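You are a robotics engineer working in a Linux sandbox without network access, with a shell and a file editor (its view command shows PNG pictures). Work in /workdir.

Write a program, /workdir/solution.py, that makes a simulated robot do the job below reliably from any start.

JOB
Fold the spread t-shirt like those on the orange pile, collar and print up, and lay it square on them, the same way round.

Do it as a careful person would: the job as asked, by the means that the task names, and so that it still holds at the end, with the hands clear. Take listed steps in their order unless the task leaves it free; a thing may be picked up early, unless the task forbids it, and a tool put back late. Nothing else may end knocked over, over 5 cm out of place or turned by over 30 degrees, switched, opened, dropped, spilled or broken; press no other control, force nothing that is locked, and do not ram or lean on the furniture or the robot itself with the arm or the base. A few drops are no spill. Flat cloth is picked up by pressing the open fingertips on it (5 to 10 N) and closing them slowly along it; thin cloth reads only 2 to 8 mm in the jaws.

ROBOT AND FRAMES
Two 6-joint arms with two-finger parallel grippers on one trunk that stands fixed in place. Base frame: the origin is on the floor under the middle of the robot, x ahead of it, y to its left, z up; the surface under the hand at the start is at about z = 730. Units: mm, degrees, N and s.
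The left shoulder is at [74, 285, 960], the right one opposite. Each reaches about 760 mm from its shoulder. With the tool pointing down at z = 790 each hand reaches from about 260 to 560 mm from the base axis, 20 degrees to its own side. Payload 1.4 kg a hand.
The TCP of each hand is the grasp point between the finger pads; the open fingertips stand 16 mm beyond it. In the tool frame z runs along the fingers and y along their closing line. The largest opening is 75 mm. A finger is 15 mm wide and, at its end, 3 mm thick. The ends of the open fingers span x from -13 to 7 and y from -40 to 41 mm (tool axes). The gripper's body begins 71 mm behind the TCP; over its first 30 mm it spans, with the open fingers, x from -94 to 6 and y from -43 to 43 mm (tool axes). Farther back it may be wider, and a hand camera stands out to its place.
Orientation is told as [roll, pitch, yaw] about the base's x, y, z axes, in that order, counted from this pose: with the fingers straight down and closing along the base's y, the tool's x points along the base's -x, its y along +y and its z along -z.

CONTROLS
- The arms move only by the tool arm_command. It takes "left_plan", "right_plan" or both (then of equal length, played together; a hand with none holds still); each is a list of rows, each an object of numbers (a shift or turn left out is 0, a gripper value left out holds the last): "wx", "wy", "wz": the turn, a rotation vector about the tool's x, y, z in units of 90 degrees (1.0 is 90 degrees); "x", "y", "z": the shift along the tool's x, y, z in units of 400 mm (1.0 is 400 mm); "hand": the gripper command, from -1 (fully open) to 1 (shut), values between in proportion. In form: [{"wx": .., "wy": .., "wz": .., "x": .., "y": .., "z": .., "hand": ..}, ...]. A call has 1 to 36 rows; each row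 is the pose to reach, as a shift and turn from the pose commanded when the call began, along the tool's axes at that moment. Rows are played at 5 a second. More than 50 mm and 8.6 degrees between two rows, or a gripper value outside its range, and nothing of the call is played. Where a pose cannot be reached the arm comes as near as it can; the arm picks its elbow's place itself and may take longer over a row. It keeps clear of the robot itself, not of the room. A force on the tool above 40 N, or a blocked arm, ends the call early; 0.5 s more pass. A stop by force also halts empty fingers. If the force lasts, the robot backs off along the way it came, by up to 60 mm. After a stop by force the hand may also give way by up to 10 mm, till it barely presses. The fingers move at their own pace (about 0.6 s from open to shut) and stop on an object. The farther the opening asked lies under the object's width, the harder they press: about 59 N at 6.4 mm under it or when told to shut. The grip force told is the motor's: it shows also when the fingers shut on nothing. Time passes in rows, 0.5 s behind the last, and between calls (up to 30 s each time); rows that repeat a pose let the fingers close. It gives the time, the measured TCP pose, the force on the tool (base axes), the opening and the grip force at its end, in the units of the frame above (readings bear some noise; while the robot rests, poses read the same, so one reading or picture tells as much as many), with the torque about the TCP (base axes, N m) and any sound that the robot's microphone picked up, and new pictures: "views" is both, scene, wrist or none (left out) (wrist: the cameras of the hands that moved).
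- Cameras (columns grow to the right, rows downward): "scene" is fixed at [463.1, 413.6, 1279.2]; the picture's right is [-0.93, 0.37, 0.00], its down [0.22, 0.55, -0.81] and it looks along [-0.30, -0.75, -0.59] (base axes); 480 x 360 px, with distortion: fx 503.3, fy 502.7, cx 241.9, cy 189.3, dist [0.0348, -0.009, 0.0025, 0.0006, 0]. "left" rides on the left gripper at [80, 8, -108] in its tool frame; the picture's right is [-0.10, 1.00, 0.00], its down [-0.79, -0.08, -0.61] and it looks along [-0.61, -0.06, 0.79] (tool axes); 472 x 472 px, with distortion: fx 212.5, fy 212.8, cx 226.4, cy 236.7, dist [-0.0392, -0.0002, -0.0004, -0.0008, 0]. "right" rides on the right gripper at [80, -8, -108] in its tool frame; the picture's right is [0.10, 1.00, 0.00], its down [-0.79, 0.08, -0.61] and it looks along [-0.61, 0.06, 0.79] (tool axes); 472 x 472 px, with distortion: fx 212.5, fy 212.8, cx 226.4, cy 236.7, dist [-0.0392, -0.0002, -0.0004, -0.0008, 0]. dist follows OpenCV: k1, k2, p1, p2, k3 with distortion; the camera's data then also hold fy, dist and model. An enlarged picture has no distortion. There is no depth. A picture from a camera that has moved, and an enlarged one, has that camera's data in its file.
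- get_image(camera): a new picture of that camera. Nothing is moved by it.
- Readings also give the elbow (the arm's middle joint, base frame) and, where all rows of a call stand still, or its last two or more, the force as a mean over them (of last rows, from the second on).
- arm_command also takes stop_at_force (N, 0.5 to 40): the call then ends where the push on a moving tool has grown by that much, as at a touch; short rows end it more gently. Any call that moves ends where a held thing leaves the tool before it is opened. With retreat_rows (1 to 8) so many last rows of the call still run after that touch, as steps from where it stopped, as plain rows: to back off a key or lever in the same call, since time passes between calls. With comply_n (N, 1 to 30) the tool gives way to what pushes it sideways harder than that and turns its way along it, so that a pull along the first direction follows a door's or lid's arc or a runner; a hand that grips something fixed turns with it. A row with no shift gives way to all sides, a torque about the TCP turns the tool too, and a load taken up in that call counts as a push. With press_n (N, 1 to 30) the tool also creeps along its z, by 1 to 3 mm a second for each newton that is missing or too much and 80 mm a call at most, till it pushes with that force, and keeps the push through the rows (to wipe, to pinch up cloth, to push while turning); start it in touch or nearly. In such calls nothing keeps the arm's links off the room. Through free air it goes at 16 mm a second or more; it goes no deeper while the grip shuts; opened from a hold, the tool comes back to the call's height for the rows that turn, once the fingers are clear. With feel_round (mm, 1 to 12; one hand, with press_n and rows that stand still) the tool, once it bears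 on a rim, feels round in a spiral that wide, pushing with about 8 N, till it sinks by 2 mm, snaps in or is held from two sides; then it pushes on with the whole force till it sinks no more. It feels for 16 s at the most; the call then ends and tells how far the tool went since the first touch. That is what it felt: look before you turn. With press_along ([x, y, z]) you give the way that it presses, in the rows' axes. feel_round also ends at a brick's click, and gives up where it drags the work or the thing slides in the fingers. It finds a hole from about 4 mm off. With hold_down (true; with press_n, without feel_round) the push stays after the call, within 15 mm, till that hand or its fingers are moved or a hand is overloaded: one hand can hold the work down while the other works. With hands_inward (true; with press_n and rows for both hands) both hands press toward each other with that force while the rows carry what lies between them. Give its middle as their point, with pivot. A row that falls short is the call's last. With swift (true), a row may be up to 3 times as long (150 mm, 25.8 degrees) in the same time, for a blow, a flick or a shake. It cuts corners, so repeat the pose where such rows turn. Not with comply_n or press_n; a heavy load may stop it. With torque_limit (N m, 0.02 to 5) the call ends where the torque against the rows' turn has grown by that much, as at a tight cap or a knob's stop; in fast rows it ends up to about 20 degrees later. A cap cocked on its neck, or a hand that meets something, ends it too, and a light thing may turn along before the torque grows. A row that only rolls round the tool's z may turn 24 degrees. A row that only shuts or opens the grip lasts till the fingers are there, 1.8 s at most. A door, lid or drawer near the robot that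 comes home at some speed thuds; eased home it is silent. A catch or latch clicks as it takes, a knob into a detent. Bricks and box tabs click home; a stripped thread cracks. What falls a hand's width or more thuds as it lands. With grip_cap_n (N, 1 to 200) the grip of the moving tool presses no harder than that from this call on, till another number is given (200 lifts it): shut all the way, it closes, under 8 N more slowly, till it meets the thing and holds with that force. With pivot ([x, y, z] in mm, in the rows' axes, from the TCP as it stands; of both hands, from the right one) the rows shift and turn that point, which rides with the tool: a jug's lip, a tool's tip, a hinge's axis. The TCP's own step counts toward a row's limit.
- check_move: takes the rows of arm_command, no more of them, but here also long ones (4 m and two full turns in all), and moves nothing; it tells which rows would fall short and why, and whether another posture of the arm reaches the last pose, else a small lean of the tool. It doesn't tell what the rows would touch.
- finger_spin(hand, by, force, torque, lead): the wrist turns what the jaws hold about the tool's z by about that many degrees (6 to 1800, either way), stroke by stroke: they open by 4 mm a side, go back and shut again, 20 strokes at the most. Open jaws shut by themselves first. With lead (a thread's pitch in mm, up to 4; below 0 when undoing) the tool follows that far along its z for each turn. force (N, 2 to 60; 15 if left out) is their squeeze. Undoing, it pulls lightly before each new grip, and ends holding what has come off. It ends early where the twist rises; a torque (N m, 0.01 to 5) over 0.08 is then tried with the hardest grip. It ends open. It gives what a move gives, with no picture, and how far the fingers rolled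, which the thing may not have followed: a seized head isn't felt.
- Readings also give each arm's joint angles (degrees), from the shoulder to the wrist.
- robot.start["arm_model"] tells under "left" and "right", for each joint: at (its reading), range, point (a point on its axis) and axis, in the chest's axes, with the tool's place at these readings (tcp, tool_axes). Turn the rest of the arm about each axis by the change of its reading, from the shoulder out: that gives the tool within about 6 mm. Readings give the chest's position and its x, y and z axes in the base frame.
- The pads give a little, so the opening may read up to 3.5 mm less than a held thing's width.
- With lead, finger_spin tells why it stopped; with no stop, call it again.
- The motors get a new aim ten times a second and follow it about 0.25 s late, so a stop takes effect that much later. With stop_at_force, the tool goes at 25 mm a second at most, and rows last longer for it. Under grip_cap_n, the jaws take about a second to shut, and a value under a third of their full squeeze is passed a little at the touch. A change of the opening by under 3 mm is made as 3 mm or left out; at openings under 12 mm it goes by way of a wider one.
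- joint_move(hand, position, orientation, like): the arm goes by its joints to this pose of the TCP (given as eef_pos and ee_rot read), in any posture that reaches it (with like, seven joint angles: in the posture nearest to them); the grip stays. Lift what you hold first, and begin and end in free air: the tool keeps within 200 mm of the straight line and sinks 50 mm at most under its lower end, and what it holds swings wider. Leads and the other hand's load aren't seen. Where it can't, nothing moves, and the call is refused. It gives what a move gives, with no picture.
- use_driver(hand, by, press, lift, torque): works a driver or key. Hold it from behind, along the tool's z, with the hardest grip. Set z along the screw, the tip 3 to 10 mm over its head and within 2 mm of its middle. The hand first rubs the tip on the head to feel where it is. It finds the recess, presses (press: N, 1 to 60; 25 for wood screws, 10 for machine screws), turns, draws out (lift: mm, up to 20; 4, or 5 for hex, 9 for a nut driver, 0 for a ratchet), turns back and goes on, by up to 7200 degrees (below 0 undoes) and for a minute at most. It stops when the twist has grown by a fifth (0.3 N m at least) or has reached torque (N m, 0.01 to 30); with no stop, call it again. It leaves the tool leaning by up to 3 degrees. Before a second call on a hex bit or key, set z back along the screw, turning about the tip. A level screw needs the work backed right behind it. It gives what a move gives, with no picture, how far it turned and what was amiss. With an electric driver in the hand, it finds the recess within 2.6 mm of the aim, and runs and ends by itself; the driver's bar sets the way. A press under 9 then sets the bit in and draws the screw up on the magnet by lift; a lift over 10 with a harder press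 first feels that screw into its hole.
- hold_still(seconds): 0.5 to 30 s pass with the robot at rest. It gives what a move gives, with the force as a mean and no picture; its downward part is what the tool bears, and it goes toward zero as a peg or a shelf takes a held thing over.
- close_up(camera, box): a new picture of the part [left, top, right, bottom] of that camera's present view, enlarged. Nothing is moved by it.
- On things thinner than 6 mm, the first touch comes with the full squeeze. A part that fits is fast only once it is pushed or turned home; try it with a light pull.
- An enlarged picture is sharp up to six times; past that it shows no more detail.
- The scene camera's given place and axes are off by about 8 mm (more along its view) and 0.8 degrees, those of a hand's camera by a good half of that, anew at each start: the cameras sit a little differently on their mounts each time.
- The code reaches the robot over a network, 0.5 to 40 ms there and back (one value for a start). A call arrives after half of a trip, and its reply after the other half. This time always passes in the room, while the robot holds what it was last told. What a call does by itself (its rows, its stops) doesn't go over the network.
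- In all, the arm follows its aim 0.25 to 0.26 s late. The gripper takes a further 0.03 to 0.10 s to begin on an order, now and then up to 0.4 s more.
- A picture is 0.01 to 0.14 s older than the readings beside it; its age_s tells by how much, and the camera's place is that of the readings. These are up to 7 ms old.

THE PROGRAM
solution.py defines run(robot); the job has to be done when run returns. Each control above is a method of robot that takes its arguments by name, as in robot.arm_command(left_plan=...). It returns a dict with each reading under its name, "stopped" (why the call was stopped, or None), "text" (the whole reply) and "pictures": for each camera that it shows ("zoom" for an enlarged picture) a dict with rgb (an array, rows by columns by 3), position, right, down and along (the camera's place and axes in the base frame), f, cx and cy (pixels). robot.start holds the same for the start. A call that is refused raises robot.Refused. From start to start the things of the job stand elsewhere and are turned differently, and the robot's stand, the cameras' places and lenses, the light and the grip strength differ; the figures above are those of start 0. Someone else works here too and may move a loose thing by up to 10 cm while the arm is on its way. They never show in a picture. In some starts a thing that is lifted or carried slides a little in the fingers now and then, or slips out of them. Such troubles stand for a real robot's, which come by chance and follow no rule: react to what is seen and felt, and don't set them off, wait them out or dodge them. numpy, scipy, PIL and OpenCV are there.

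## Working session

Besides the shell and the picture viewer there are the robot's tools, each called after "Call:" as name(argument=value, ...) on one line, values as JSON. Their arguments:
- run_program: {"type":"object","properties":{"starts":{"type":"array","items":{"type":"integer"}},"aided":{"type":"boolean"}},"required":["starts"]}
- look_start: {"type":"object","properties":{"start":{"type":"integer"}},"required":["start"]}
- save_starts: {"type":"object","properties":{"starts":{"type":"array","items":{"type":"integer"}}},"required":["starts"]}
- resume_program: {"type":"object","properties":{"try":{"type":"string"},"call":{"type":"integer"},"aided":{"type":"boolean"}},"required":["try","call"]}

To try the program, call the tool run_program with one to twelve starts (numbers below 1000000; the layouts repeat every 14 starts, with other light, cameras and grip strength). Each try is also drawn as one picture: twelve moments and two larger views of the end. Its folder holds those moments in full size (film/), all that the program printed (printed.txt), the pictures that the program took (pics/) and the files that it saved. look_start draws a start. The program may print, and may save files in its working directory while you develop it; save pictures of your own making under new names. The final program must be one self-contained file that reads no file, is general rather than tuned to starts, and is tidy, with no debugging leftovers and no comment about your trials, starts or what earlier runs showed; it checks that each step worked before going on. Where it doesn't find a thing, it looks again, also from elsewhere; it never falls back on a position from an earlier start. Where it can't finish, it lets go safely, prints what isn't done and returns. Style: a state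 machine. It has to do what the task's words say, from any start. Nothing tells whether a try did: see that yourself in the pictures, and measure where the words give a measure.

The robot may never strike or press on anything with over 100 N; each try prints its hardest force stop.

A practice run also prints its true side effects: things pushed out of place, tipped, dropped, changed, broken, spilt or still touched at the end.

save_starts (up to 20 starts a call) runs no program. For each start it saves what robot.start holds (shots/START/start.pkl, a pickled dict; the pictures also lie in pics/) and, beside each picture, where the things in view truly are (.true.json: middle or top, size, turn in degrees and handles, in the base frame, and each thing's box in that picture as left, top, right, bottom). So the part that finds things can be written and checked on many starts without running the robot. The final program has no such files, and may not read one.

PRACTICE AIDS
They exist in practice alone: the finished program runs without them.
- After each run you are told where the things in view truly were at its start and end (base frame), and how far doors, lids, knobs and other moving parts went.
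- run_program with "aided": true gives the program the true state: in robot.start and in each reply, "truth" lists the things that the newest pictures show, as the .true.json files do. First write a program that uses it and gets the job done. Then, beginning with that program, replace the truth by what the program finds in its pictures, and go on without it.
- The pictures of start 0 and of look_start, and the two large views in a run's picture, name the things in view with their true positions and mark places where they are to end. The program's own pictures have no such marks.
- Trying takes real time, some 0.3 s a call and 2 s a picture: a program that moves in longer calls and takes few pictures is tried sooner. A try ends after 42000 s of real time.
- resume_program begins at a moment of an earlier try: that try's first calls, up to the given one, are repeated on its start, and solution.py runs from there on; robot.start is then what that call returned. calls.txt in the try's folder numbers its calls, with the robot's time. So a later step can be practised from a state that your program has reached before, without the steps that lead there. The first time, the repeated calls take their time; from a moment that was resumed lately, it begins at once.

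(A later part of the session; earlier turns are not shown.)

View /workdir/tmp/a.png

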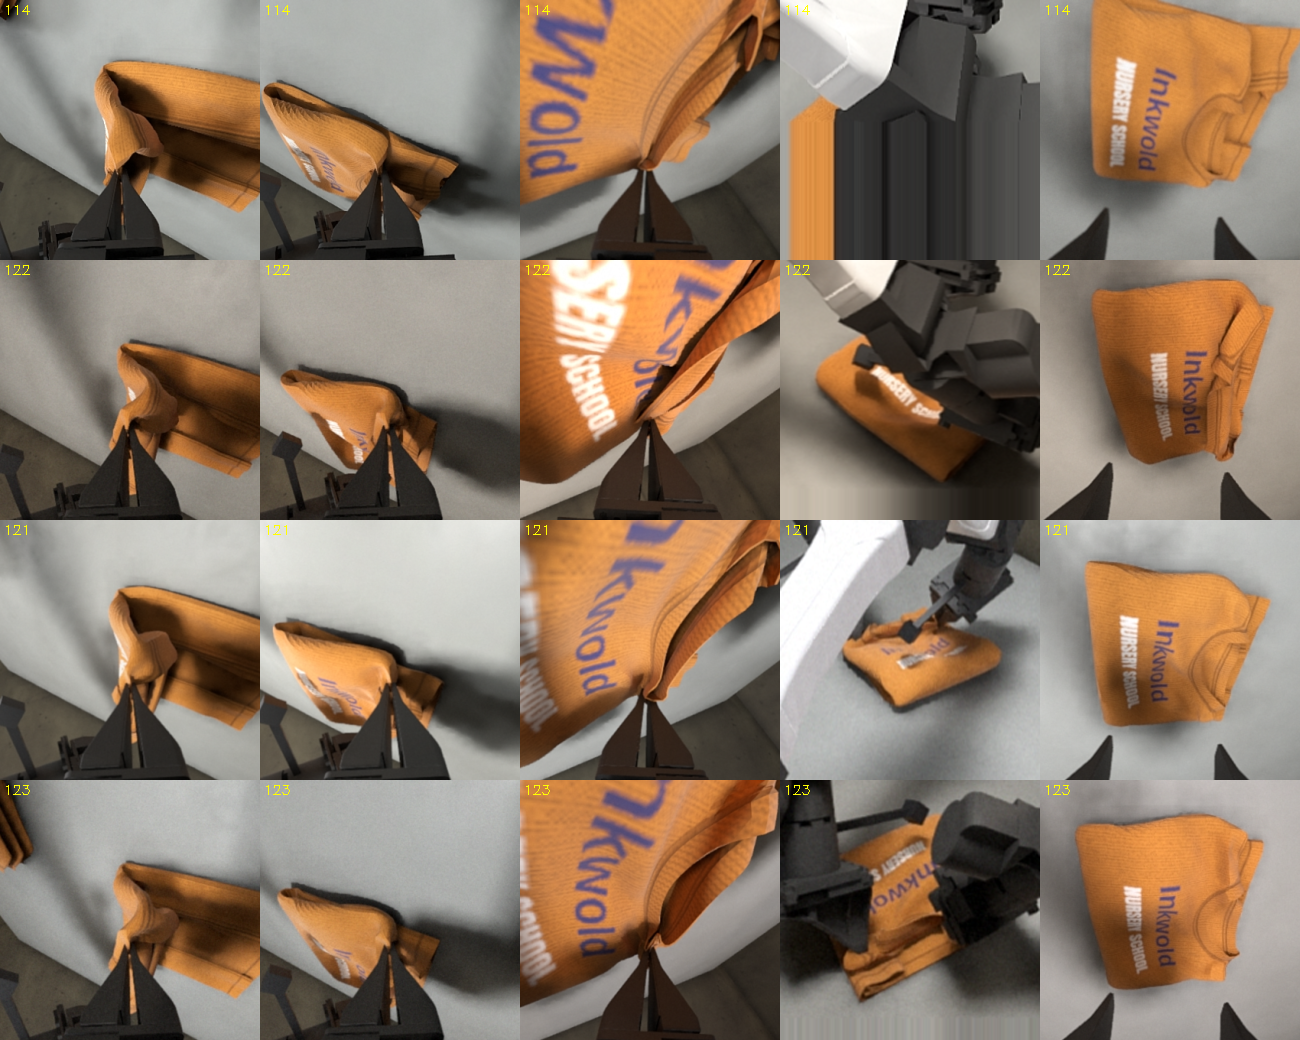

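```bash
cd /workdir && ls
```

```text
__pycache__
build.sh
cal.py
cal2.py
cal3.py
core.py
dev.py
exp.py
final.py
final_solution.py
kin.py
mock.py
mont.py
p1_head.py
p2_arm.py
p3_vision.py
p4_motion.py
p5_job.py
per.py
pics
runs
shots
show.py
solution.py
stage.py
start0
t1.py
t10.py
t10f.py
t11.py
t12.py
t13.py
t14.py
t15.py
t16.py
t17.py
t18.py
t19.py
t2.py
t20.py
t21.py
t22.py
t23.py
t24.py
t25.py
t26.py
t27.py
t28.py
t29.py
t3.py
t30.py
t31.py
t32.py
t33.py
t34.py
t35.py
t36.py
t37.py
t38.py
t39.py
t4.py
t5.py
t6.py
t7.py
t8.py
t9.py
tmp
vis.py
wrap.py
```

```bash
cd /workdir && wc -l p*.py && cat p5_job.py
```

```text
   89 p1_head.py
  166 p2_arm.py
  266 p3_vision.py
  111 p4_motion.py
  602 p5_job.py
   60 per.py
 1294 total

# ---------------------------------------------------------------- the job

PILE_TOP = TABLE + 60
PILE_FORM = [187.0, 166.0, PILE_TOP - 4]
SQUARE = np.array([(-1, -1), (1, -1), (1, 1), (-1, 1)]) * 90.0
WIDTH, DEPTH, THICKNESS = 170.0, 182.0, 30.0  # of the folded shirt
FOLD = WIDTH / 2
TOLERANCE = 25.0
SURVEY_SPOTS = [(440, 30), (490, 110), (400, -50)]
PILE_SPOTS = [(360, -420), (460, -320), (330, -550)]
MOST_DRAGS, MOST_SETBACKS = 8, 5

# Sliding the spread shirt: the middle of its weight, its radius of gyration, and where a fingertip may drag it.
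MIDDLE, GYRATION = np.array([185.0, 0.0]), 140.0
DRAG_SPOTS = [(50, 35), (60, 100), (100, 160), (125, 195), (170, 115), (235, 115), (300, 115), (365, 115), (365, 40)]
READY_ANGLE = 42.0

# Turning it over: the grips on the fold line, and the hands' way as (x, z) on either side of y = WORK_Y.
FLIP_GRIPS, FLIP_OPENING = {"left": (368.0, FOLD + 5), "right": (60.0, FOLD + 5)}, 50.0
WORK_Y = 105.0
HANG = (222.0, 1045.0)
LAY = [(245.0, 1022.0), (400.0, 895.0), (510.0, 785.0), (552.0, 748.0)]

# A grip on an edge: its place, the edge's outward direction, the hand's yaw, how far in it bites,
# the angle by which the outer finger dips below the inner one, and how far friction holds the hand back.
Edge = namedtuple("Edge", "uv outward yaw bite dip lag", defaults=[0.0, 0.0])
# The point of the shirt that a hand holds, and how far off the expected place that hand saw the shirt.
Hold = namedtuple("Hold", "uv offset")
EDGE_OPENING = 48.0
SIDE_EDGES = {"left": Edge(np.array([370.0, HALF_BODY]), 90, 0, 27), "right": Edge(np.array([130.0, 221.4]), 58, -32, 30)}
SIDE_LOOP = {"left": 8.0, "right": 14.0}  # cloth taken up by the fold's round

# Halving: the grips on the shoulders, with v counted from the side fold.
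SHOULDER_EDGES = {"left": Edge(np.array([20.0, -7.0]), 135, -135, 22, 3, 10), "right": Edge(np.array([20.0, 7.0]), 220, -50, 22)}
# Yaw, tilt and roll that keep the hands apart while they hold both shoulders.
WAITING = (-15, 42, -15)
RISING = {"left": (-25, 33, -10), "right": (30, 14, 22)}
ALOFT = {"left": (5, 15, -33), "right": (18, 24, 30)}
LANDING = {"left": (3, 20, -30), "right": (20, 28, 30)}
# The shoulders' way, as distance from the hem and height: the draw, on to the top of the arc, and down.
DRAW, ARC_UP, ARC_DOWN, LANDED = (292, 110), [(185, 110), (140, 112)], [(95, 98), (60, 62)], (32, 20)
HEM_Y = 100.0  # the hem is drawn this far, into both hands' reach
LEAD = {"left": -5.0, "right": 5.0}  # each hand's pull along the strip in the draw
SPREAD = {"left": 5.0, "right": -17.0}  # each hand's pull across the strip, which keeps it taut

# Carrying: the bite on the fold, then the way as place, height, twist and roll of the hand.
BITE_ROLL, BITE_SLIDE, BITE_CLEARANCE = 40.0, 32.0, 4.0
# Places count from the pile's collar, heights from the table; the twist is a share of the whole turn.
CARRYING = [((-105, -160), 35, 0.1, 35), ((-125, -45), 50, 0.55, 22), ((-80, 7), 112, 0.95, 0), ((-20, 7), 140, 1, 0)]
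# Places count from the pile's fold, heights from its top.
LAYING = [((-146, 7), 85, 5), ((-81, 7), 55, 15), ((-42, 7), 26, 35), ((-22, 7), 18, 40)]
TRAIL = 4.0  # degrees by which the shirt trails the turning hand

# Smoothing: where each stroke begins, counted from the fold, and its direction; none may catch in the neck opening.
STROKES = [((-70, 10), 90), ((-70, -10), -90), ((-78, 55), 170), ((-78, -55), -170)]
STROKE_OPENING, STROKE_HEIGHT, STROKE_FORCE, STROKE_ROLL = 15.0, 6.0, 5.0, 8.0

# The form that each state works on, its nominal sizes, and the directions in which it may lie.
FORMS = {"shift": (spread_shape, [], range(-180, 180, 6)),
         "side": (flipped_shape, [FOLD] * 2, range(60, 121, 6)),
         "halve": (strip_shape, [FOLD] * 4, range(60, 121, 6)),
         "carry": (folded_shape, [DEPTH, WIDTH, CLOTH + 12], range(-204, -59, 6))}
LEFT_TO_DO = {**dict.fromkeys(("survey", "shift", "flip"), "the shirt is not folded"),
              **dict.fromkeys(("side", "halve"), "the shirt is only partly folded"),
              "carry": "the folded shirt is not on the pile",
              **dict.fromkeys(("smooth", "inspect"), "the shirt does not lie smooth and square on the pile")}


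def attitude(yaw, skew, tilt, roll):
    return tool(yaw + skew, 0, roll) @ turn([0, -tilt, 0])


def dragged(pose, spots, moves, steps=8):
    """Middle and direction of the spread shirt after a fingertip has dragged each spot by each move."""
    finger, middle = np.array(spots, float), np.tile(place(pose, MIDDLE), (len(spots), 1))
    angle, step = np.full(len(spots), pose[2]), moves / steps
    for _ in range(steps):
        arm = finger - middle
        spin = (arm[:, 0] * step[:, 1] - arm[:, 1] * step[:, 0]) / (GYRATION ** 2 + (arm ** 2).sum(1))
        c, s = np.cos(spin), np.sin(spin)
        finger = finger + step
        middle = finger - np.c_[c * arm[:, 0] - s * arm[:, 1], s * arm[:, 0] + c * arm[:, 1]]
        angle = angle + np.degrees(spin)
    return middle, angle


def find_folded(view, form):
    """The folded shirt of about this form that a view shows print up, or None; the print tells which end is which."""
    pose = search([view], *folded_shape(np.r_[0, 0, 0, form]), range(0, 360, 10), 6.0)[0]
    middle = place(pose, (form[0] / 2, 0))
    ink = view.ink(middle, form[2])
    if ink is None:
        return None
    angle = wrap(pose[2] + 90 * np.round(wrap(bearing(ink - middle) - pose[2]) / 90))
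    return np.r_[middle - heading(angle) * form[0] / 2, angle, form]


class Job:
    """The state machine: each state is a method that returns the name of the next."""

    def __init__(self, robot):
        self.hands = Hands(robot)
        self.arms = self.hands.arms
        self.first = self.hands.views(robot.start)
        self.shape, self.shirt = spread_shape, None
        self.pile = self.pile_middle = None
        self.drags, self.setbacks = 0, []

    def step(self, state):
        """Carry out one state; trouble leads to recover, and too much of it to give_up."""
        try:
            return getattr(self, state)()
        except (Trouble, self.hands.robot.Refused) as trouble:
            print(f"{state}: {trouble}")
            self.note("TROUBLE", trouble)
            self.setbacks.append(state)
            if state == "give_up":
                return None
            return "recover" if len(self.setbacks) < MOST_SETBACKS else "give_up"

    def note(self, *things):
        pass

    def note_look(self, *cameras):
        pass

    # ------------------------------------------------------------ seeing

    def look_at(self, sights):
        """Pictures from each hand's (point, yaw, distance)."""
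        poses = {side: self.arms[side].viewing(*sight) for side, sight in sights.items()}
        self.hands.go(poses, dict.fromkeys(poses, OPEN), rest=1)
        return self.hands.look(*poses)

    def overview(self, middle, distance=400.0):
        x, y = np.clip(middle, (380, -60), (500, 120))
        return self.look_at({"left": (at((x, y + 150), CLOTH), -10, distance),
                             "right": (at((x, y - 150), CLOTH), 10, distance)}) + self.hands.look("scene")

    def without_pile(self, views):
        for view in views:
            for z in (TABLE, PILE_TOP):
                view.ignore(self.pile_middle + SQUARE, z)
        return views

    def outline(self, shirt=None):
        return self.shape(self.shirt if shirt is None else shirt)

    def middle(self):
        polygon = self.outline()[0]
        return (polygon.min(0) + polygon.max(0)) / 2

    def locate(self, views, spread, swing=18):
        """Find the shirt in the form that it should have by now, and measure that form."""
        guess = self.shirt.copy()
        if likeness(views, *self.outline()) < 0.6:
            form = self.outline(np.r_[0, 0, 0, guess[3:]])
            guess[:3] = search(views, *form, guess[2] + np.arange(-swing, swing + 1, 6))[0]
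        shirt = fit(self.shape, guess, spread, views, rough=20.0)[0]
        like = likeness(views, *self.outline(shirt))
        self.note("located", shirt, like, likeness(views, *self.outline()))
        if like < 0.6:
            raise Trouble("the shirt does not look as it should")
        self.shirt = shirt

    def track(self, view):
        """The shirt's pose as one hand's camera sees it from close by, leaving out what the other hand holds up."""
        form = self.shirt[3:]
        self.without_pile([view])
        holding = [arm for arm in self.arms.values() if arm.holds]
        for arm in holding:
            view.ignore(place(np.r_[arm.tip[:2], self.shirt[2]], SQUARE), CLOTH)
        pose = fit(lambda p: self.shape(np.r_[p, form]), self.shirt[:3], (7, 7, 1.5), [view])[0]
        like = likeness([view], *self.outline(np.r_[pose, form]), reach=280)
        self.note("tracked", view.arm.side, pose - self.shirt[:3], like)
        if like < 0.45 and not holding:
            raise Trouble("the shirt has been moved")
        return np.r_[pose, form]

    def pile_view(self, middle, second=False):
        return self.look_at({"right": (at(middle, PILE_TOP), *((-50, 270) if second else (0, 340)))})[0]

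    def find_pile(self):
        """Measure the pile's top shirt, looking first where the pile was last seen."""
        for spot in ([] if self.pile is None else [self.pile_middle]) + PILE_SPOTS:
            views = [self.pile_view(spot)]
            views[0].ignore(*self.outline())
            guess = find_folded(views[0], PILE_FORM)
            if guess is None:
                continue
            views.append(self.pile_view(place(guess, (guess[3] / 2, 0)), second=True))
            views[1].ignore(*self.outline())
            pile = fit(folded_shape, guess, [20, 20, 10, 10, 10, 2], views)[0]
            self.note("pile", pile, likeness(views, *folded_shape(pile)))
            if likeness(views, *folded_shape(pile)) > 0.75:
                self.pile, self.pile_middle = pile, place(pile, (pile[3] / 2, 0))
                return
        raise Trouble("the pile is not to be seen")

    def find_laid(self):
        """Measure the shirt that has been laid on the pile; it lies higher than those below, and so looks larger."""
        views = [self.pile_view(self.pile_middle), self.pile_view(self.pile_middle, second=True)]
        guess = find_folded(views[0], self.pile[3:] + (0, 0, THICKNESS))
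        if guess is None:
            raise Trouble("no print shows on top of the pile")
        rise = fit(folded_shape, guess, [20, 20, 8, 1, 1, 40], views, rough=20.0)[0][5] - self.pile[5]
        laid = fit(folded_shape, guess, [20, 20, 8, 15, 15, 1], views, rough=20.0)[0]
        self.note("laid", laid - self.pile, rise, likeness(views, *folded_shape(laid)))
        if rise < THICKNESS / 2 or likeness(views, *folded_shape(laid)) < 0.7:
            raise Trouble("no folded shirt has come to lie on the pile")
        return laid

    def find_hem(self, hem):
        """The frame at the middle of the hem, as the left hand sees it while the shoulders hang over it."""
        def end(p):
            return place(p, [(-300, -p[3]), (0, -p[3]), (0, p[3]), (-300, p[3])]), CLOTH + 6

        view, half = self.hands.look("left")[0], self.shirt[[4, 6]].mean()
        view.keep_edges(place(hem, [(-120, -half - 45), (50, -half - 45), (50, half + 45), (-120, half + 45)]), CLOTH)
        found, _, agree = fit(end, np.r_[hem, half], [15, 18, 4, 3], [view], rough=20.0)
        self.note("hem", found[:3], found[:3] - hem, agree, len(view.edge))
        return found[:3] if agree[0] > 0.7 else hem

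    # ------------------------------------------------------------ handling

    def approach(self, side, pose):
        p, R = pose
        return [self.arms[side].holding(p + R @ FINGERTIP + UP * lift, R) for lift in (HOVER + 40, HOVER)]

    def hover(self, poses):
        """Bring the open hands over these poses; returns each one's picture."""
        if not all(poses.values()):
            raise Trouble("the shirt lies out of reach")
        self.hands.move({side: self.approach(side, pose) for side, pose in poses.items()}, dict.fromkeys(poses, OPEN), rest=1)
        return dict(zip(poses, self.hands.look(*poses)))

    def pinch(self, poses, opening, slides):
        """Press the fingertips on the cloth and close them along it, each hand sliding as told meanwhile.

        Returns where the fingertips' middle lay before.
        """
        self.hands.go({side: raised(pose, 48) for side, pose in poses.items()}, dict.fromkeys(poses, opening))
        self.hands.press(poses, PINCH_FORCE)
        like = max(likeness([view], *self.outline(), reach=280) for view in self.without_pile(self.hands.look(*poses)))
        self.note("pressed", like)
        if like < 0.4:
            raise Trouble("the shirt has been moved")
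        before = {side: self.arms[side].tip[:2] for side in poses}
        shares = np.linspace(0, 1, 6)[1:]
        self.hands.slide({side: np.outer(shares, at(slides[side], 0)) for side in poses},
                         dict.fromkeys(poses, opening * (1 - shares)))
        self.hands.grip(dict.fromkeys(poses, SHUT))
        self.note_look(*poses)
        return before

    def check_hold(self, sides, complaint="the cloth slipped from the fingers"):
        if not all(self.arms[side].holds for side in sides):
            raise Trouble(complaint)

    def sweep_in(self, edges):
        """Pinch the cloth at its edge: one finger bears on it, the other sweeps the edge in from the table."""
        def poses_at(points):
            return {side: self.arms[side].touching(at(points[side] + outward[side] * (EDGE_OPENING / 2 - edge.bite), CLOTH),
                                                   wrap(self.shirt[2] + edge.yaw),
                                                   roll=edge.dip * np.sign(wrap(edge.yaw - edge.outward)))
                    for side, edge in edges.items()}

        outward = {side: heading(self.shirt[2] + edge.outward) for side, edge in edges.items()}
        points = {side: place(self.shirt, edge.uv) for side, edge in edges.items()}
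        poses, offsets = poses_at(points), {}
        for side, view in self.hover(poses).items():
            point = place(self.track(view), edges[side].uv)
            offsets[side] = point - points[side]
            points[side] = point + outward[side] * (view.border(point, outward[side], CLOTH) or 0)
        poses = {side: pose or poses[side] for side, pose in poses_at(points).items()}
        middles = self.pinch(poses, EDGE_OPENING, {side: -outward[side] * (EDGE_OPENING / 2 + edge.lag) for side, edge in edges.items()})
        return {side: Hold(local(self.shirt, middles[side] - outward[side] * EDGE_OPENING / 2 - offsets[side]), offsets[side])
                for side in edges}

    def take_edges(self, edges, thickness):
        """Take these edges; a hand that has caught less than this thickness of cloth tries again."""
< truncated lines 290-344 >
...ose) + [pose] for side, pose in closer.items()})

    def bite(self):
        """Slide one finger under the fold of the halved shirt and close the other on it from above."""
        arm, yaw, out = self.arms["right"], self.shirt[2] + 90, heading(self.shirt[2])
        across, spot = tool(yaw, 0, BITE_ROLL)[:, 1] * OPEN / 2, place(self.shirt, (self.shirt[3] + 15, 0))
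        if depth_in(folded_shape(self.pile)[0], [spot])[0] > -35:
            raise Trouble("the fold lies too close to the pile")
        pose = arm.touching(at(spot, TABLE + 1) + across, yaw, roll=BITE_ROLL)
        self.track(self.hover({"right": pose})["right"])
        self.hands.go({"right": raised(pose, 45)})
        self.hands.press({"right": pose}, 3.0)
        skimming = raised(pose, arm.tip[2] - (pose[0] + pose[1] @ FINGERTIP)[2] + BITE_CLEARANCE)
        self.hands.go({"right": raised(skimming, 12)})
        self.hands.go({"right": skimming})
        self.note_look("right")
        self.hands.go({"right": (skimming[0] - at(out, 0) * BITE_SLIDE, skimming[1])}, step=12.0)
        shares = np.linspace(0, 1, 7)[1:]
        p, R = arm.goal
        self.hands.send({"right": arm.aims([(p - across * (1, 1, 0.75) * share, R) for share in shares])},
                        {"right": OPEN * (1 - shares)})
        self.hands.grip({"right": SHUT})
        self.note_look("right")
        arm.goal = arm.pose
        self.check_hold(["right"], "the fingers did not catch the fold")

    def stroke(self, start, direction):
        """Smooth the laid shirt: one finger holds it down while the other, a little higher, brushes outward."""
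        arm, sign = self.arms["right"], 1 if direction % 360 < 180 else -1
        pose = arm.touching(at(start, PILE_TOP + STROKE_HEIGHT), direction % 180 - 90, roll=sign * STROKE_ROLL)
        if pose is None:
            return
        p, R = pose
        widths = np.linspace(STROKE_OPENING, OPEN, 7)[1:]
        self.hands.go({"right": raised((p, R), 55)}, {"right": STROKE_OPENING})
        self.hands.press({"right": (p, R)}, STROKE_FORCE)
        self.hands.slide({"right": [sign * R[:, 1] * (width - STROKE_OPENING) / 2 for width in widths]}, {"right": widths})
        self.hands.go({"right": raised(arm.goal, 55)}, step=28.0)

    def let_go(self):
        """Set down what is held, open the hands and take them up and apart."""
        def move_tips(shifts):
            self.hands.go({side: self.arms[side].holding(self.arms[side].tip + shift, self.arms[side].goal[1])
                           for side, shift in shifts.items()}, step=25.0)

        def drop(tip):
            over_pile = self.pile is not None and np.linalg.norm(tip[:2] - self.pile_middle) < 190
            return UP * min((PILE_TOP if over_pile else TABLE) + 30 - tip[2], 3)

        holding = {side: drop(arm.tip) for side, arm in self.arms.items() if arm.opening < 10}
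        if holding:
            move_tips(holding)
            self.hands.grip(dict.fromkeys(holding, 40.0))
        for level, apart in ((TABLE + 70, 0), (PILE_TOP + 110, 50)):
            move_tips({side: (0, sign * apart, max(level - self.arms[side].tip[2], 0)) for side, sign in zip(SIDES, (1, -1))})
        self.hands.reset()
        self.hands.go(PARK, dict.fromkeys(SIDES, OPEN))

    # ------------------------------------------------------------ states

    def survey(self):
        first, self.first = self.first, []
        for spot in SURVEY_SPOTS:
            views = self.overview(spot)
            pose = search(views, mirrored(PATTERN), CLOTH, range(-180, 180, 6))[0]
            self.shirt = fit(spread_shape, pose, [40, 40, 10], views, rough=20.0)[0]
            self.note("spread", self.shirt, likeness(views, *self.outline()))
            if likeness(views, *self.outline()) > 0.5:
                break
        else:
            raise Trouble("no spread shirt is to be seen")
        x, y = np.clip(place(self.shirt, MIDDLE), (380, -60), (480, 120))
        views += self.look_at({"left": (at((x, y + 130), CLOTH), -70, 340), "right": (at((x, y - 130), CLOTH), 70, 340)})
        views += self.look_at({"left": (at((x + 60, y + 150), CLOTH), 35, 280),
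                               "right": (at((x - 40, y - 150), CLOTH), -30, 280)})
        self.shirt, errors, agree = fit(spread_shape, self.shirt, [40, 40, 10], first + views, learn=True)
        self.note("calibrated", self.shirt, agree, *errors.values())
        if any(share < 0.6 for share, view in zip(agree, first + views) if view.arm and len(view.edge) > 60):
            raise Trouble("the pictures of the shirt do not agree")
        for arm, error in errors.items():
            arm.error = error
            arm.goal = arm.pose
        self.find_pile()
        return "shift"

    def shift(self):
        self.locate(self.without_pile(self.overview(self.middle())), [40, 40, 10], swing=60)
        if self.ready_to_flip():
            return "flip"
        middle = place(self.shirt, MIDDLE)
        goal = np.array([np.clip(middle[0], 445, 470), max(np.clip(middle[1], 0, 100), self.pile_middle[1] + 360)])
        spots = np.array([(u, v * sign) for u, v in DRAG_SPOTS for sign in (1, -1)], float)
        moves = np.array([heading(a) * d for a in range(0, 360, 10) for d in range(40, 281, 20)])
        uv, move = np.repeat(spots, len(moves), 0), np.tile(moves, (len(spots), 1))
        xy = place(self.shirt, uv)
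        ends, angles = dragged(self.shirt, xy, move)
        length = np.linalg.norm(move, axis=1)
        pushing = ((mirrored(PATTERN)[:, None] - uv) * local(np.r_[0, 0, self.shirt[2]], move)).sum(2).max(0) / length
        cost = ((((ends - goal) / [18, 45]) ** 2).sum(1) + (wrap(angles - READY_ANGLE) / 7) ** 2
                + (length / 120) ** 2 + (pushing / 90) ** 2)
        self.drags += 1
        for k in np.argsort(cost)[:400 if self.drags <= MOST_DRAGS else 0]:
            for side, arm in self.arms.items():
                yaw = bearing(xy[k] + move[k] / 2 - arm.base[:2])
                route = [arm.touching(at(xy[k] + move[k] * share, CLOTH), yaw, 34) for share in (0, 0.5, 1)]
                if all(route) and min(p[0] for p, _ in route) > 265:
                    self.note("drag", side, uv[k], move[k], ends[k], angles[k], cost[k])
                    self.drag(side, route)
                    self.shirt = np.r_[place(np.r_[ends[k], angles[k]], -MIDDLE), angles[k]]
                    return "shift"
        raise Trouble("the shirt cannot be slid within reach")

    def flip(self):
        poses = self.flip_poses(dict.fromkeys(SIDES, self.shirt))
        closer = self.flip_poses({side: self.track(view) for side, view in self.hover(poses).items()})
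        self.pinch({side: closer[side] or poses[side] for side in SIDES}, FLIP_OPENING, dict.fromkeys(SIDES, (0, 0)))
        self.check_hold(SIDES, "the fingers did not catch the cloth")
        left, right = (self.arms[side].tip[:2] for side in SIDES)
        middle, angle, half = (left + right) / 2, bearing(left - right), np.linalg.norm(left - right) / 2 + 1.5

        def follow(stations, **pace):
            self.hands.move({side: [self.arms[side].holding(at(xy + sign * half * heading(yaw), z), tool(yaw))
                                    for xy, z, yaw in stations] for side, sign in zip(SIDES, (1, -1))}, **pace)
            self.check_hold(SIDES)

        hang = np.array([HANG[0], WORK_Y])
        follow([(middle, 790, angle)], step=25.0)
        follow([(middle + (hang - middle) * share, z, angle + (90 - angle) * spun)
                for share, z, spun in ((0, 900, 0.2), (0.2, 1000, 0.6), (0.5, HANG[1], 0.9), (1, HANG[1], 1))], step=32.0, rest=2)
        self.note_look("scene")
        follow([(np.array([x, WORK_Y]), z, 90) for x, z in LAY], step=27.0)
        self.release(45.0, lift=10.0)
        self.shape = flipped_shape
        self.shirt = np.array([LAY[-1][0] + 27 - FOLD, WORK_Y - 215, 90, FOLD, FOLD])
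        return "side"

    def side(self):
        self.locate(self.without_pile(self.overview((400, self.middle()[1]))), [30, 30, 8, 15, 15])
        top, bottom = np.clip(WIDTH - self.shirt[3:5] - (0, 4), FOLD - 9, (FOLD + 5, FOLD + 2))
        holds = self.take_edges(SIDE_EDGES, 1.0)
        self.shirt[:2] += np.mean([self.arms[side].tip[:2] - place(self.shirt, uv) - offset
                                   for side, (uv, offset) in holds.items()], axis=0)
        routes = {}
        for side, edge in SIDE_EDGES.items():
            u, v = edge.uv - heading(edge.outward) * edge.bite
            fold = top + (bottom - top) * u / LENGTH + SIDE_LOOP[side]
            routes[side] = [self.arms[side].holding(
                at(place(self.shirt, (u, fold + (v - fold) * np.cos(a))), CLOTH + 14 * a / np.pi + max(v - fold, 35) * 0.75 * np.sin(a)),
                tool(self.shirt[2] + edge.yaw * np.cos(a))) for a in np.radians([40, 65, 90, 115, 140, 160, 180])]
        self.hands.move(routes, step=25.0)
        self.release(36.0, heading(self.shirt[2] - 90) * 40)
        self.shape, self.shirt = strip_shape, np.r_[self.shirt, top, bottom]
        return "halve"

    def halve(self):
        self.locate(self.without_pile(self.overview(self.middle())), [20, 20, 5, 8, 8, 20, 20])
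        top, bottom = (self.shirt[5:7] - self.shirt[3:5]) / 2
        width = self.shirt[3:7].sum() / 2
        holds = self.take_shoulders()
        self.note("grips", *[x for hold in holds.values() for x in hold])
        shoulders = np.mean([hold.uv[0] for hold in holds.values()])
        line = np.r_[place(self.shirt, (0, top)), self.shirt[2] + np.degrees((bottom - top) / LENGTH)]
        draw = LENGTH - (HEM_Y - line[1]) / heading(line[2])[1]
        hem = np.r_[place(line, (LENGTH - draw, 0)), line[2]]

        def station(side, back, height, attitudes, lead=0):
            """A hand that holds the cloth nearer to the collar keeps farther from the fold, so that both sides are taut."""
            u, v = holds[side].uv
            back, height = (back, height) + unit(np.array([back - DEPTH, height])) * (shoulders - u + lead * LEAD[side])
            return self.arms[side].holding(at(place(hem, (-back, v - top + SPREAD[side])), CLOTH + height),
                                           attitude(hem[2] - 90, *attitudes[side]))

        def follow(stations, **pace):
            self.hands.move({side: [station(side, *point) for point in stations] for side in SIDES}, step=25.0, **pace)
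            self.check_hold(SIDES)

        lifted = LENGTH - draw - shoulders + 15
        follow([(lifted, 35, RISING, 1), ((lifted + DRAW[0]) / 2, DRAW[1] * 0.7, ALOFT, 1), (*DRAW, ALOFT, 1), (*DRAW, ALOFT, 1)]
               + [(*point, ALOFT) for point in ARC_UP], rest=1)
        hem = self.find_hem(hem)
        follow([(*point, ALOFT) for point in ARC_DOWN] + [(*LANDED, LANDING)])
        self.release(36.0, heading(hem[2]) * 15, 25.0)
        self.shape = folded_shape
        self.shirt = np.r_[hem[:2], hem[2] - 180, DEPTH, width + 4, CLOTH + 12]
        self.hands.go({"left": self.arms["left"].holding(self.arms["left"].tip + (0, 150, 60), tool(-10))})
        self.hands.go({"left": PARK["left"]})
        return "carry"

    def carry(self):
        self.find_pile()
        views = [view for yaw, ahead in ((0, 0), (45, 40))
                 for view in self.look_at({"right": (at(place(self.shirt, (DEPTH / 2 + ahead, 0)), CLOTH), yaw, 290)})]
        self.locate(self.without_pile(views), [20, 20, 5, 12, 8, 1])
        self.bite()
        arm = self.arms["right"]
        yaw, spin = self.shirt[2] + 90, wrap(self.pile[2] - self.shirt[2]) - TRAIL
        self.note("bite", *((self.shirt[3], 0) + local(self.shirt, arm.tip[:2]) * (-1, 1)))
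        route = ([(arm.tip[:2] + heading(self.shirt[2]) * 25, 25, 0, BITE_ROLL)]
                 + [(place(self.pile, uv), *rest) for uv, *rest in CARRYING])
        self.hands.move({"right": [arm.holding(at(xy, TABLE + z), tool(yaw + spin * share, 0, roll)) for xy, z, share, roll in route]},
                        step=28.0, rest=1)
        self.check_hold(["right"])
        self.note_look("right", "scene")

        def laying(uv, z, most):
            """The hand rolls toward the robot no farther than the robot's stand allows."""
            tip = at(place(self.pile, np.add(uv, (self.pile[3], 0))), PILE_TOP + z)
            for roll in np.arange(most, -36, -5):
                R = tool(yaw + spin, 0, roll)
                if arm.clears(tip - R @ FINGERTIP, R):
                    break
            return arm.holding(tip, R)

        self.hands.move({"right": [laying(*point) for point in LAYING]}, step=20.0)
        self.note_look("right", "scene")
        self.hands.grip({"right": 40.0})
        p, R = arm.goal
        back = p + R @ FINGERTIP - R[:, 2] * 40 + at(heading(self.pile[2]), 0) * 8
        self.hands.move({"right": [arm.holding(back, R), arm.holding(back + UP * 90, R)]}, step=20.0)
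        return "smooth"

    def smooth(self):
        laid = self.find_laid()
        for uv, direction in STROKES:
            self.stroke(place(laid, np.add(uv, (laid[3], 0))), laid[2] + direction)
        return "inspect"

    def inspect(self):
        laid = self.find_laid()
        self.hands.go(PARK)
        self.note_look("scene")
        top, below = (local(self.pile, folded_shape(shirt)[0]) for shirt in (laid, self.pile))
        edges = np.abs(np.r_[top.min(0) - below.min(0), top.max(0) - below.max(0)]).max()
        size = np.abs(laid[3:5] - self.pile[3:5]).max()
        verdict = "Done" if max(edges, size) <= TOLERANCE else "Not done neatly"
        print(f"{verdict}: the shirt lies on the pile, its size off by {size:.0f} mm and its edges by up to {edges:.0f} mm")
        return None

    def recover(self):
        """Let go, see what form the shirt is in, and go on from there."""
        self.let_go()
        if self.pile is None:
            return "survey"
        for spot in SURVEY_SPOTS:
            views, found = self.without_pile(self.overview(spot)), []
            for state, (shape, sizes, angles) in FORMS.items():
                shirt = np.r_[search(views, *shape(np.r_[0, 0, 0, sizes]), angles)[0], sizes]
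                shirt = fit(shape, shirt, [20, 20, 6] + [8] * len(sizes), views, rough=20.0)[0]
                found.append((likeness(views, *shape(shirt)), state, shape, shirt))
            self.note("forms", *[(state, round(like, 2)) for like, state, _, _ in found])
            like, state, shape, shirt = max(found, key=lambda entry: entry[0])
            if like > 0.75:
                self.shape, self.shirt = shape, shirt
                return state
        return "inspect" if {"carry", "smooth", "inspect"} & set(self.setbacks) else "give_up"

    def give_up(self):
        print("Not done:", next(LEFT_TO_DO[state] for state in reversed(self.setbacks) if state in LEFT_TO_DO))
        self.let_go()
        return None


def run(robot):
    job, state = Job(robot), "survey"
    while state:
        state = job.step(state)
```

```bash
cd /workdir && sed -n 286,350p p5_job.py
```

```text
                     if self.arms[side].opening < thickness}
            if again:
                self.note("again", *again)
                self.hands.grip(dict.fromkeys(again, EDGE_OPENING))
                self.hands.go({side: raised(self.arms[side].goal, 40) for side in again}, step=25.0)
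                holds.update(self.sweep_in(again))
        self.check_hold(edges, "the fingers did not catch the cloth")
        return holds

    def take_shoulders(self):
        """Take the strip by both shoulders: the left hand first, which then leans back to make room for the right."""
        def take(side, fold):
            edge = SHOULDER_EDGES[side]
            return self.take_edges({side: edge._replace(uv=edge.uv + (0, fold))}, 1.5)

        left = self.arms["left"]
        self.hands.go({"right": PARK["right"]})
        holds = take("left", self.shirt[5])
        self.hands.go({"left": left.holding(left.tip + UP * 14, attitude(self.shirt[2] - 90, *WAITING))})
        return {**holds, **take("right", -self.shirt[3])}

    def release(self, opening, sweep=(0, 0), lift=0.0):
        """Let go with both hands, brush over what was pinched so that it falls flat, and rise."""
        self.check_hold(SIDES)
        self.note_look(*SIDES, "scene")
        self.hands.grip(dict.fromkeys(SIDES, opening))
        goals = {side: arm.goal for side, arm in self.arms.items()}
        self.hands.move({side: [self.arms[side].holding(p + R @ FINGERTIP + at(np.multiply(sweep, share), z), R)
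                                for share, z in ((0.5, lift), (1, lift), (1.1, 35), (0.5, 110))]
                         for side, (p, R) in goals.items()}, step=28.0)

    def drag(self, side, route):
        other = SIDES[side == "left"]
        self.hands.go({side: raised(route[0], HOVER), other: PARK[other]}, {side: SHUT})
        self.hands.press({side: route[0]}, 4.0)
        arm = self.arms[side]
        depth = arm.told[0][2] - arm.nudged(*route[0], -arm.error[:6])[0][2]
        told = [arm.nudged(*raised(pose, depth), -arm.error[:6]) for pose in route[1:]]
        self.hands.send(subdivide({side: arm.told}, {side: told}, 22.0, 7.5))
        arm.goal = route[-1]
        self.hands.go({side: raised(route[-1], HOVER)}, step=35.0)

    def flip_poses(self, shirts):
        return {side: self.arms[side].touching(at(place(shirt, FLIP_GRIPS[side]), CLOTH), wrap(shirt[2]))
                for side, shirt in shirts.items()}

    def ready_to_flip(self):
        poses = self.flip_poses(dict.fromkeys(SIDES, self.shirt))
        if not all(poses.values()) or gap(self.arms, poses) < 45 or any(R[2, 2] > -0.92 for _, R in poses.values()):
            return False
        closer = {side: (p + (0, inward, 0), R) for (side, (p, R)), inward in zip(poses.items(), (-10, 10))}
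        return self.hands.possible({side: self.approach(side, pose) + [pose] for side, pose in closer.items()})

    def bite(self):
        """Slide one finger under the fold of the halved shirt and close the other on it from above."""
        arm, yaw, out = self.arms["right"], self.shirt[2] + 90, heading(self.shirt[2])
        across, spot = tool(yaw, 0, BITE_ROLL)[:, 1] * OPEN / 2, place(self.shirt, (self.shirt[3] + 15, 0))
        if depth_in(folded_shape(self.pile)[0], [spot])[0] > -35:
            raise Trouble("the fold lies too close to the pile")
        pose = arm.touching(at(spot, TABLE + 1) + across, yaw, roll=BITE_ROLL)
        self.track(self.hover({"right": pose})["right"])
        self.hands.go({"right": raised(pose, 45)})
        self.hands.press({"right": pose}, 3.0)
        skimming = raised(pose, arm.tip[2] - (pose[0] + pose[1] @ FINGERTIP)[2] + BITE_CLEARANCE)
        self.hands.go({"right": raised(skimming, 12)})
```

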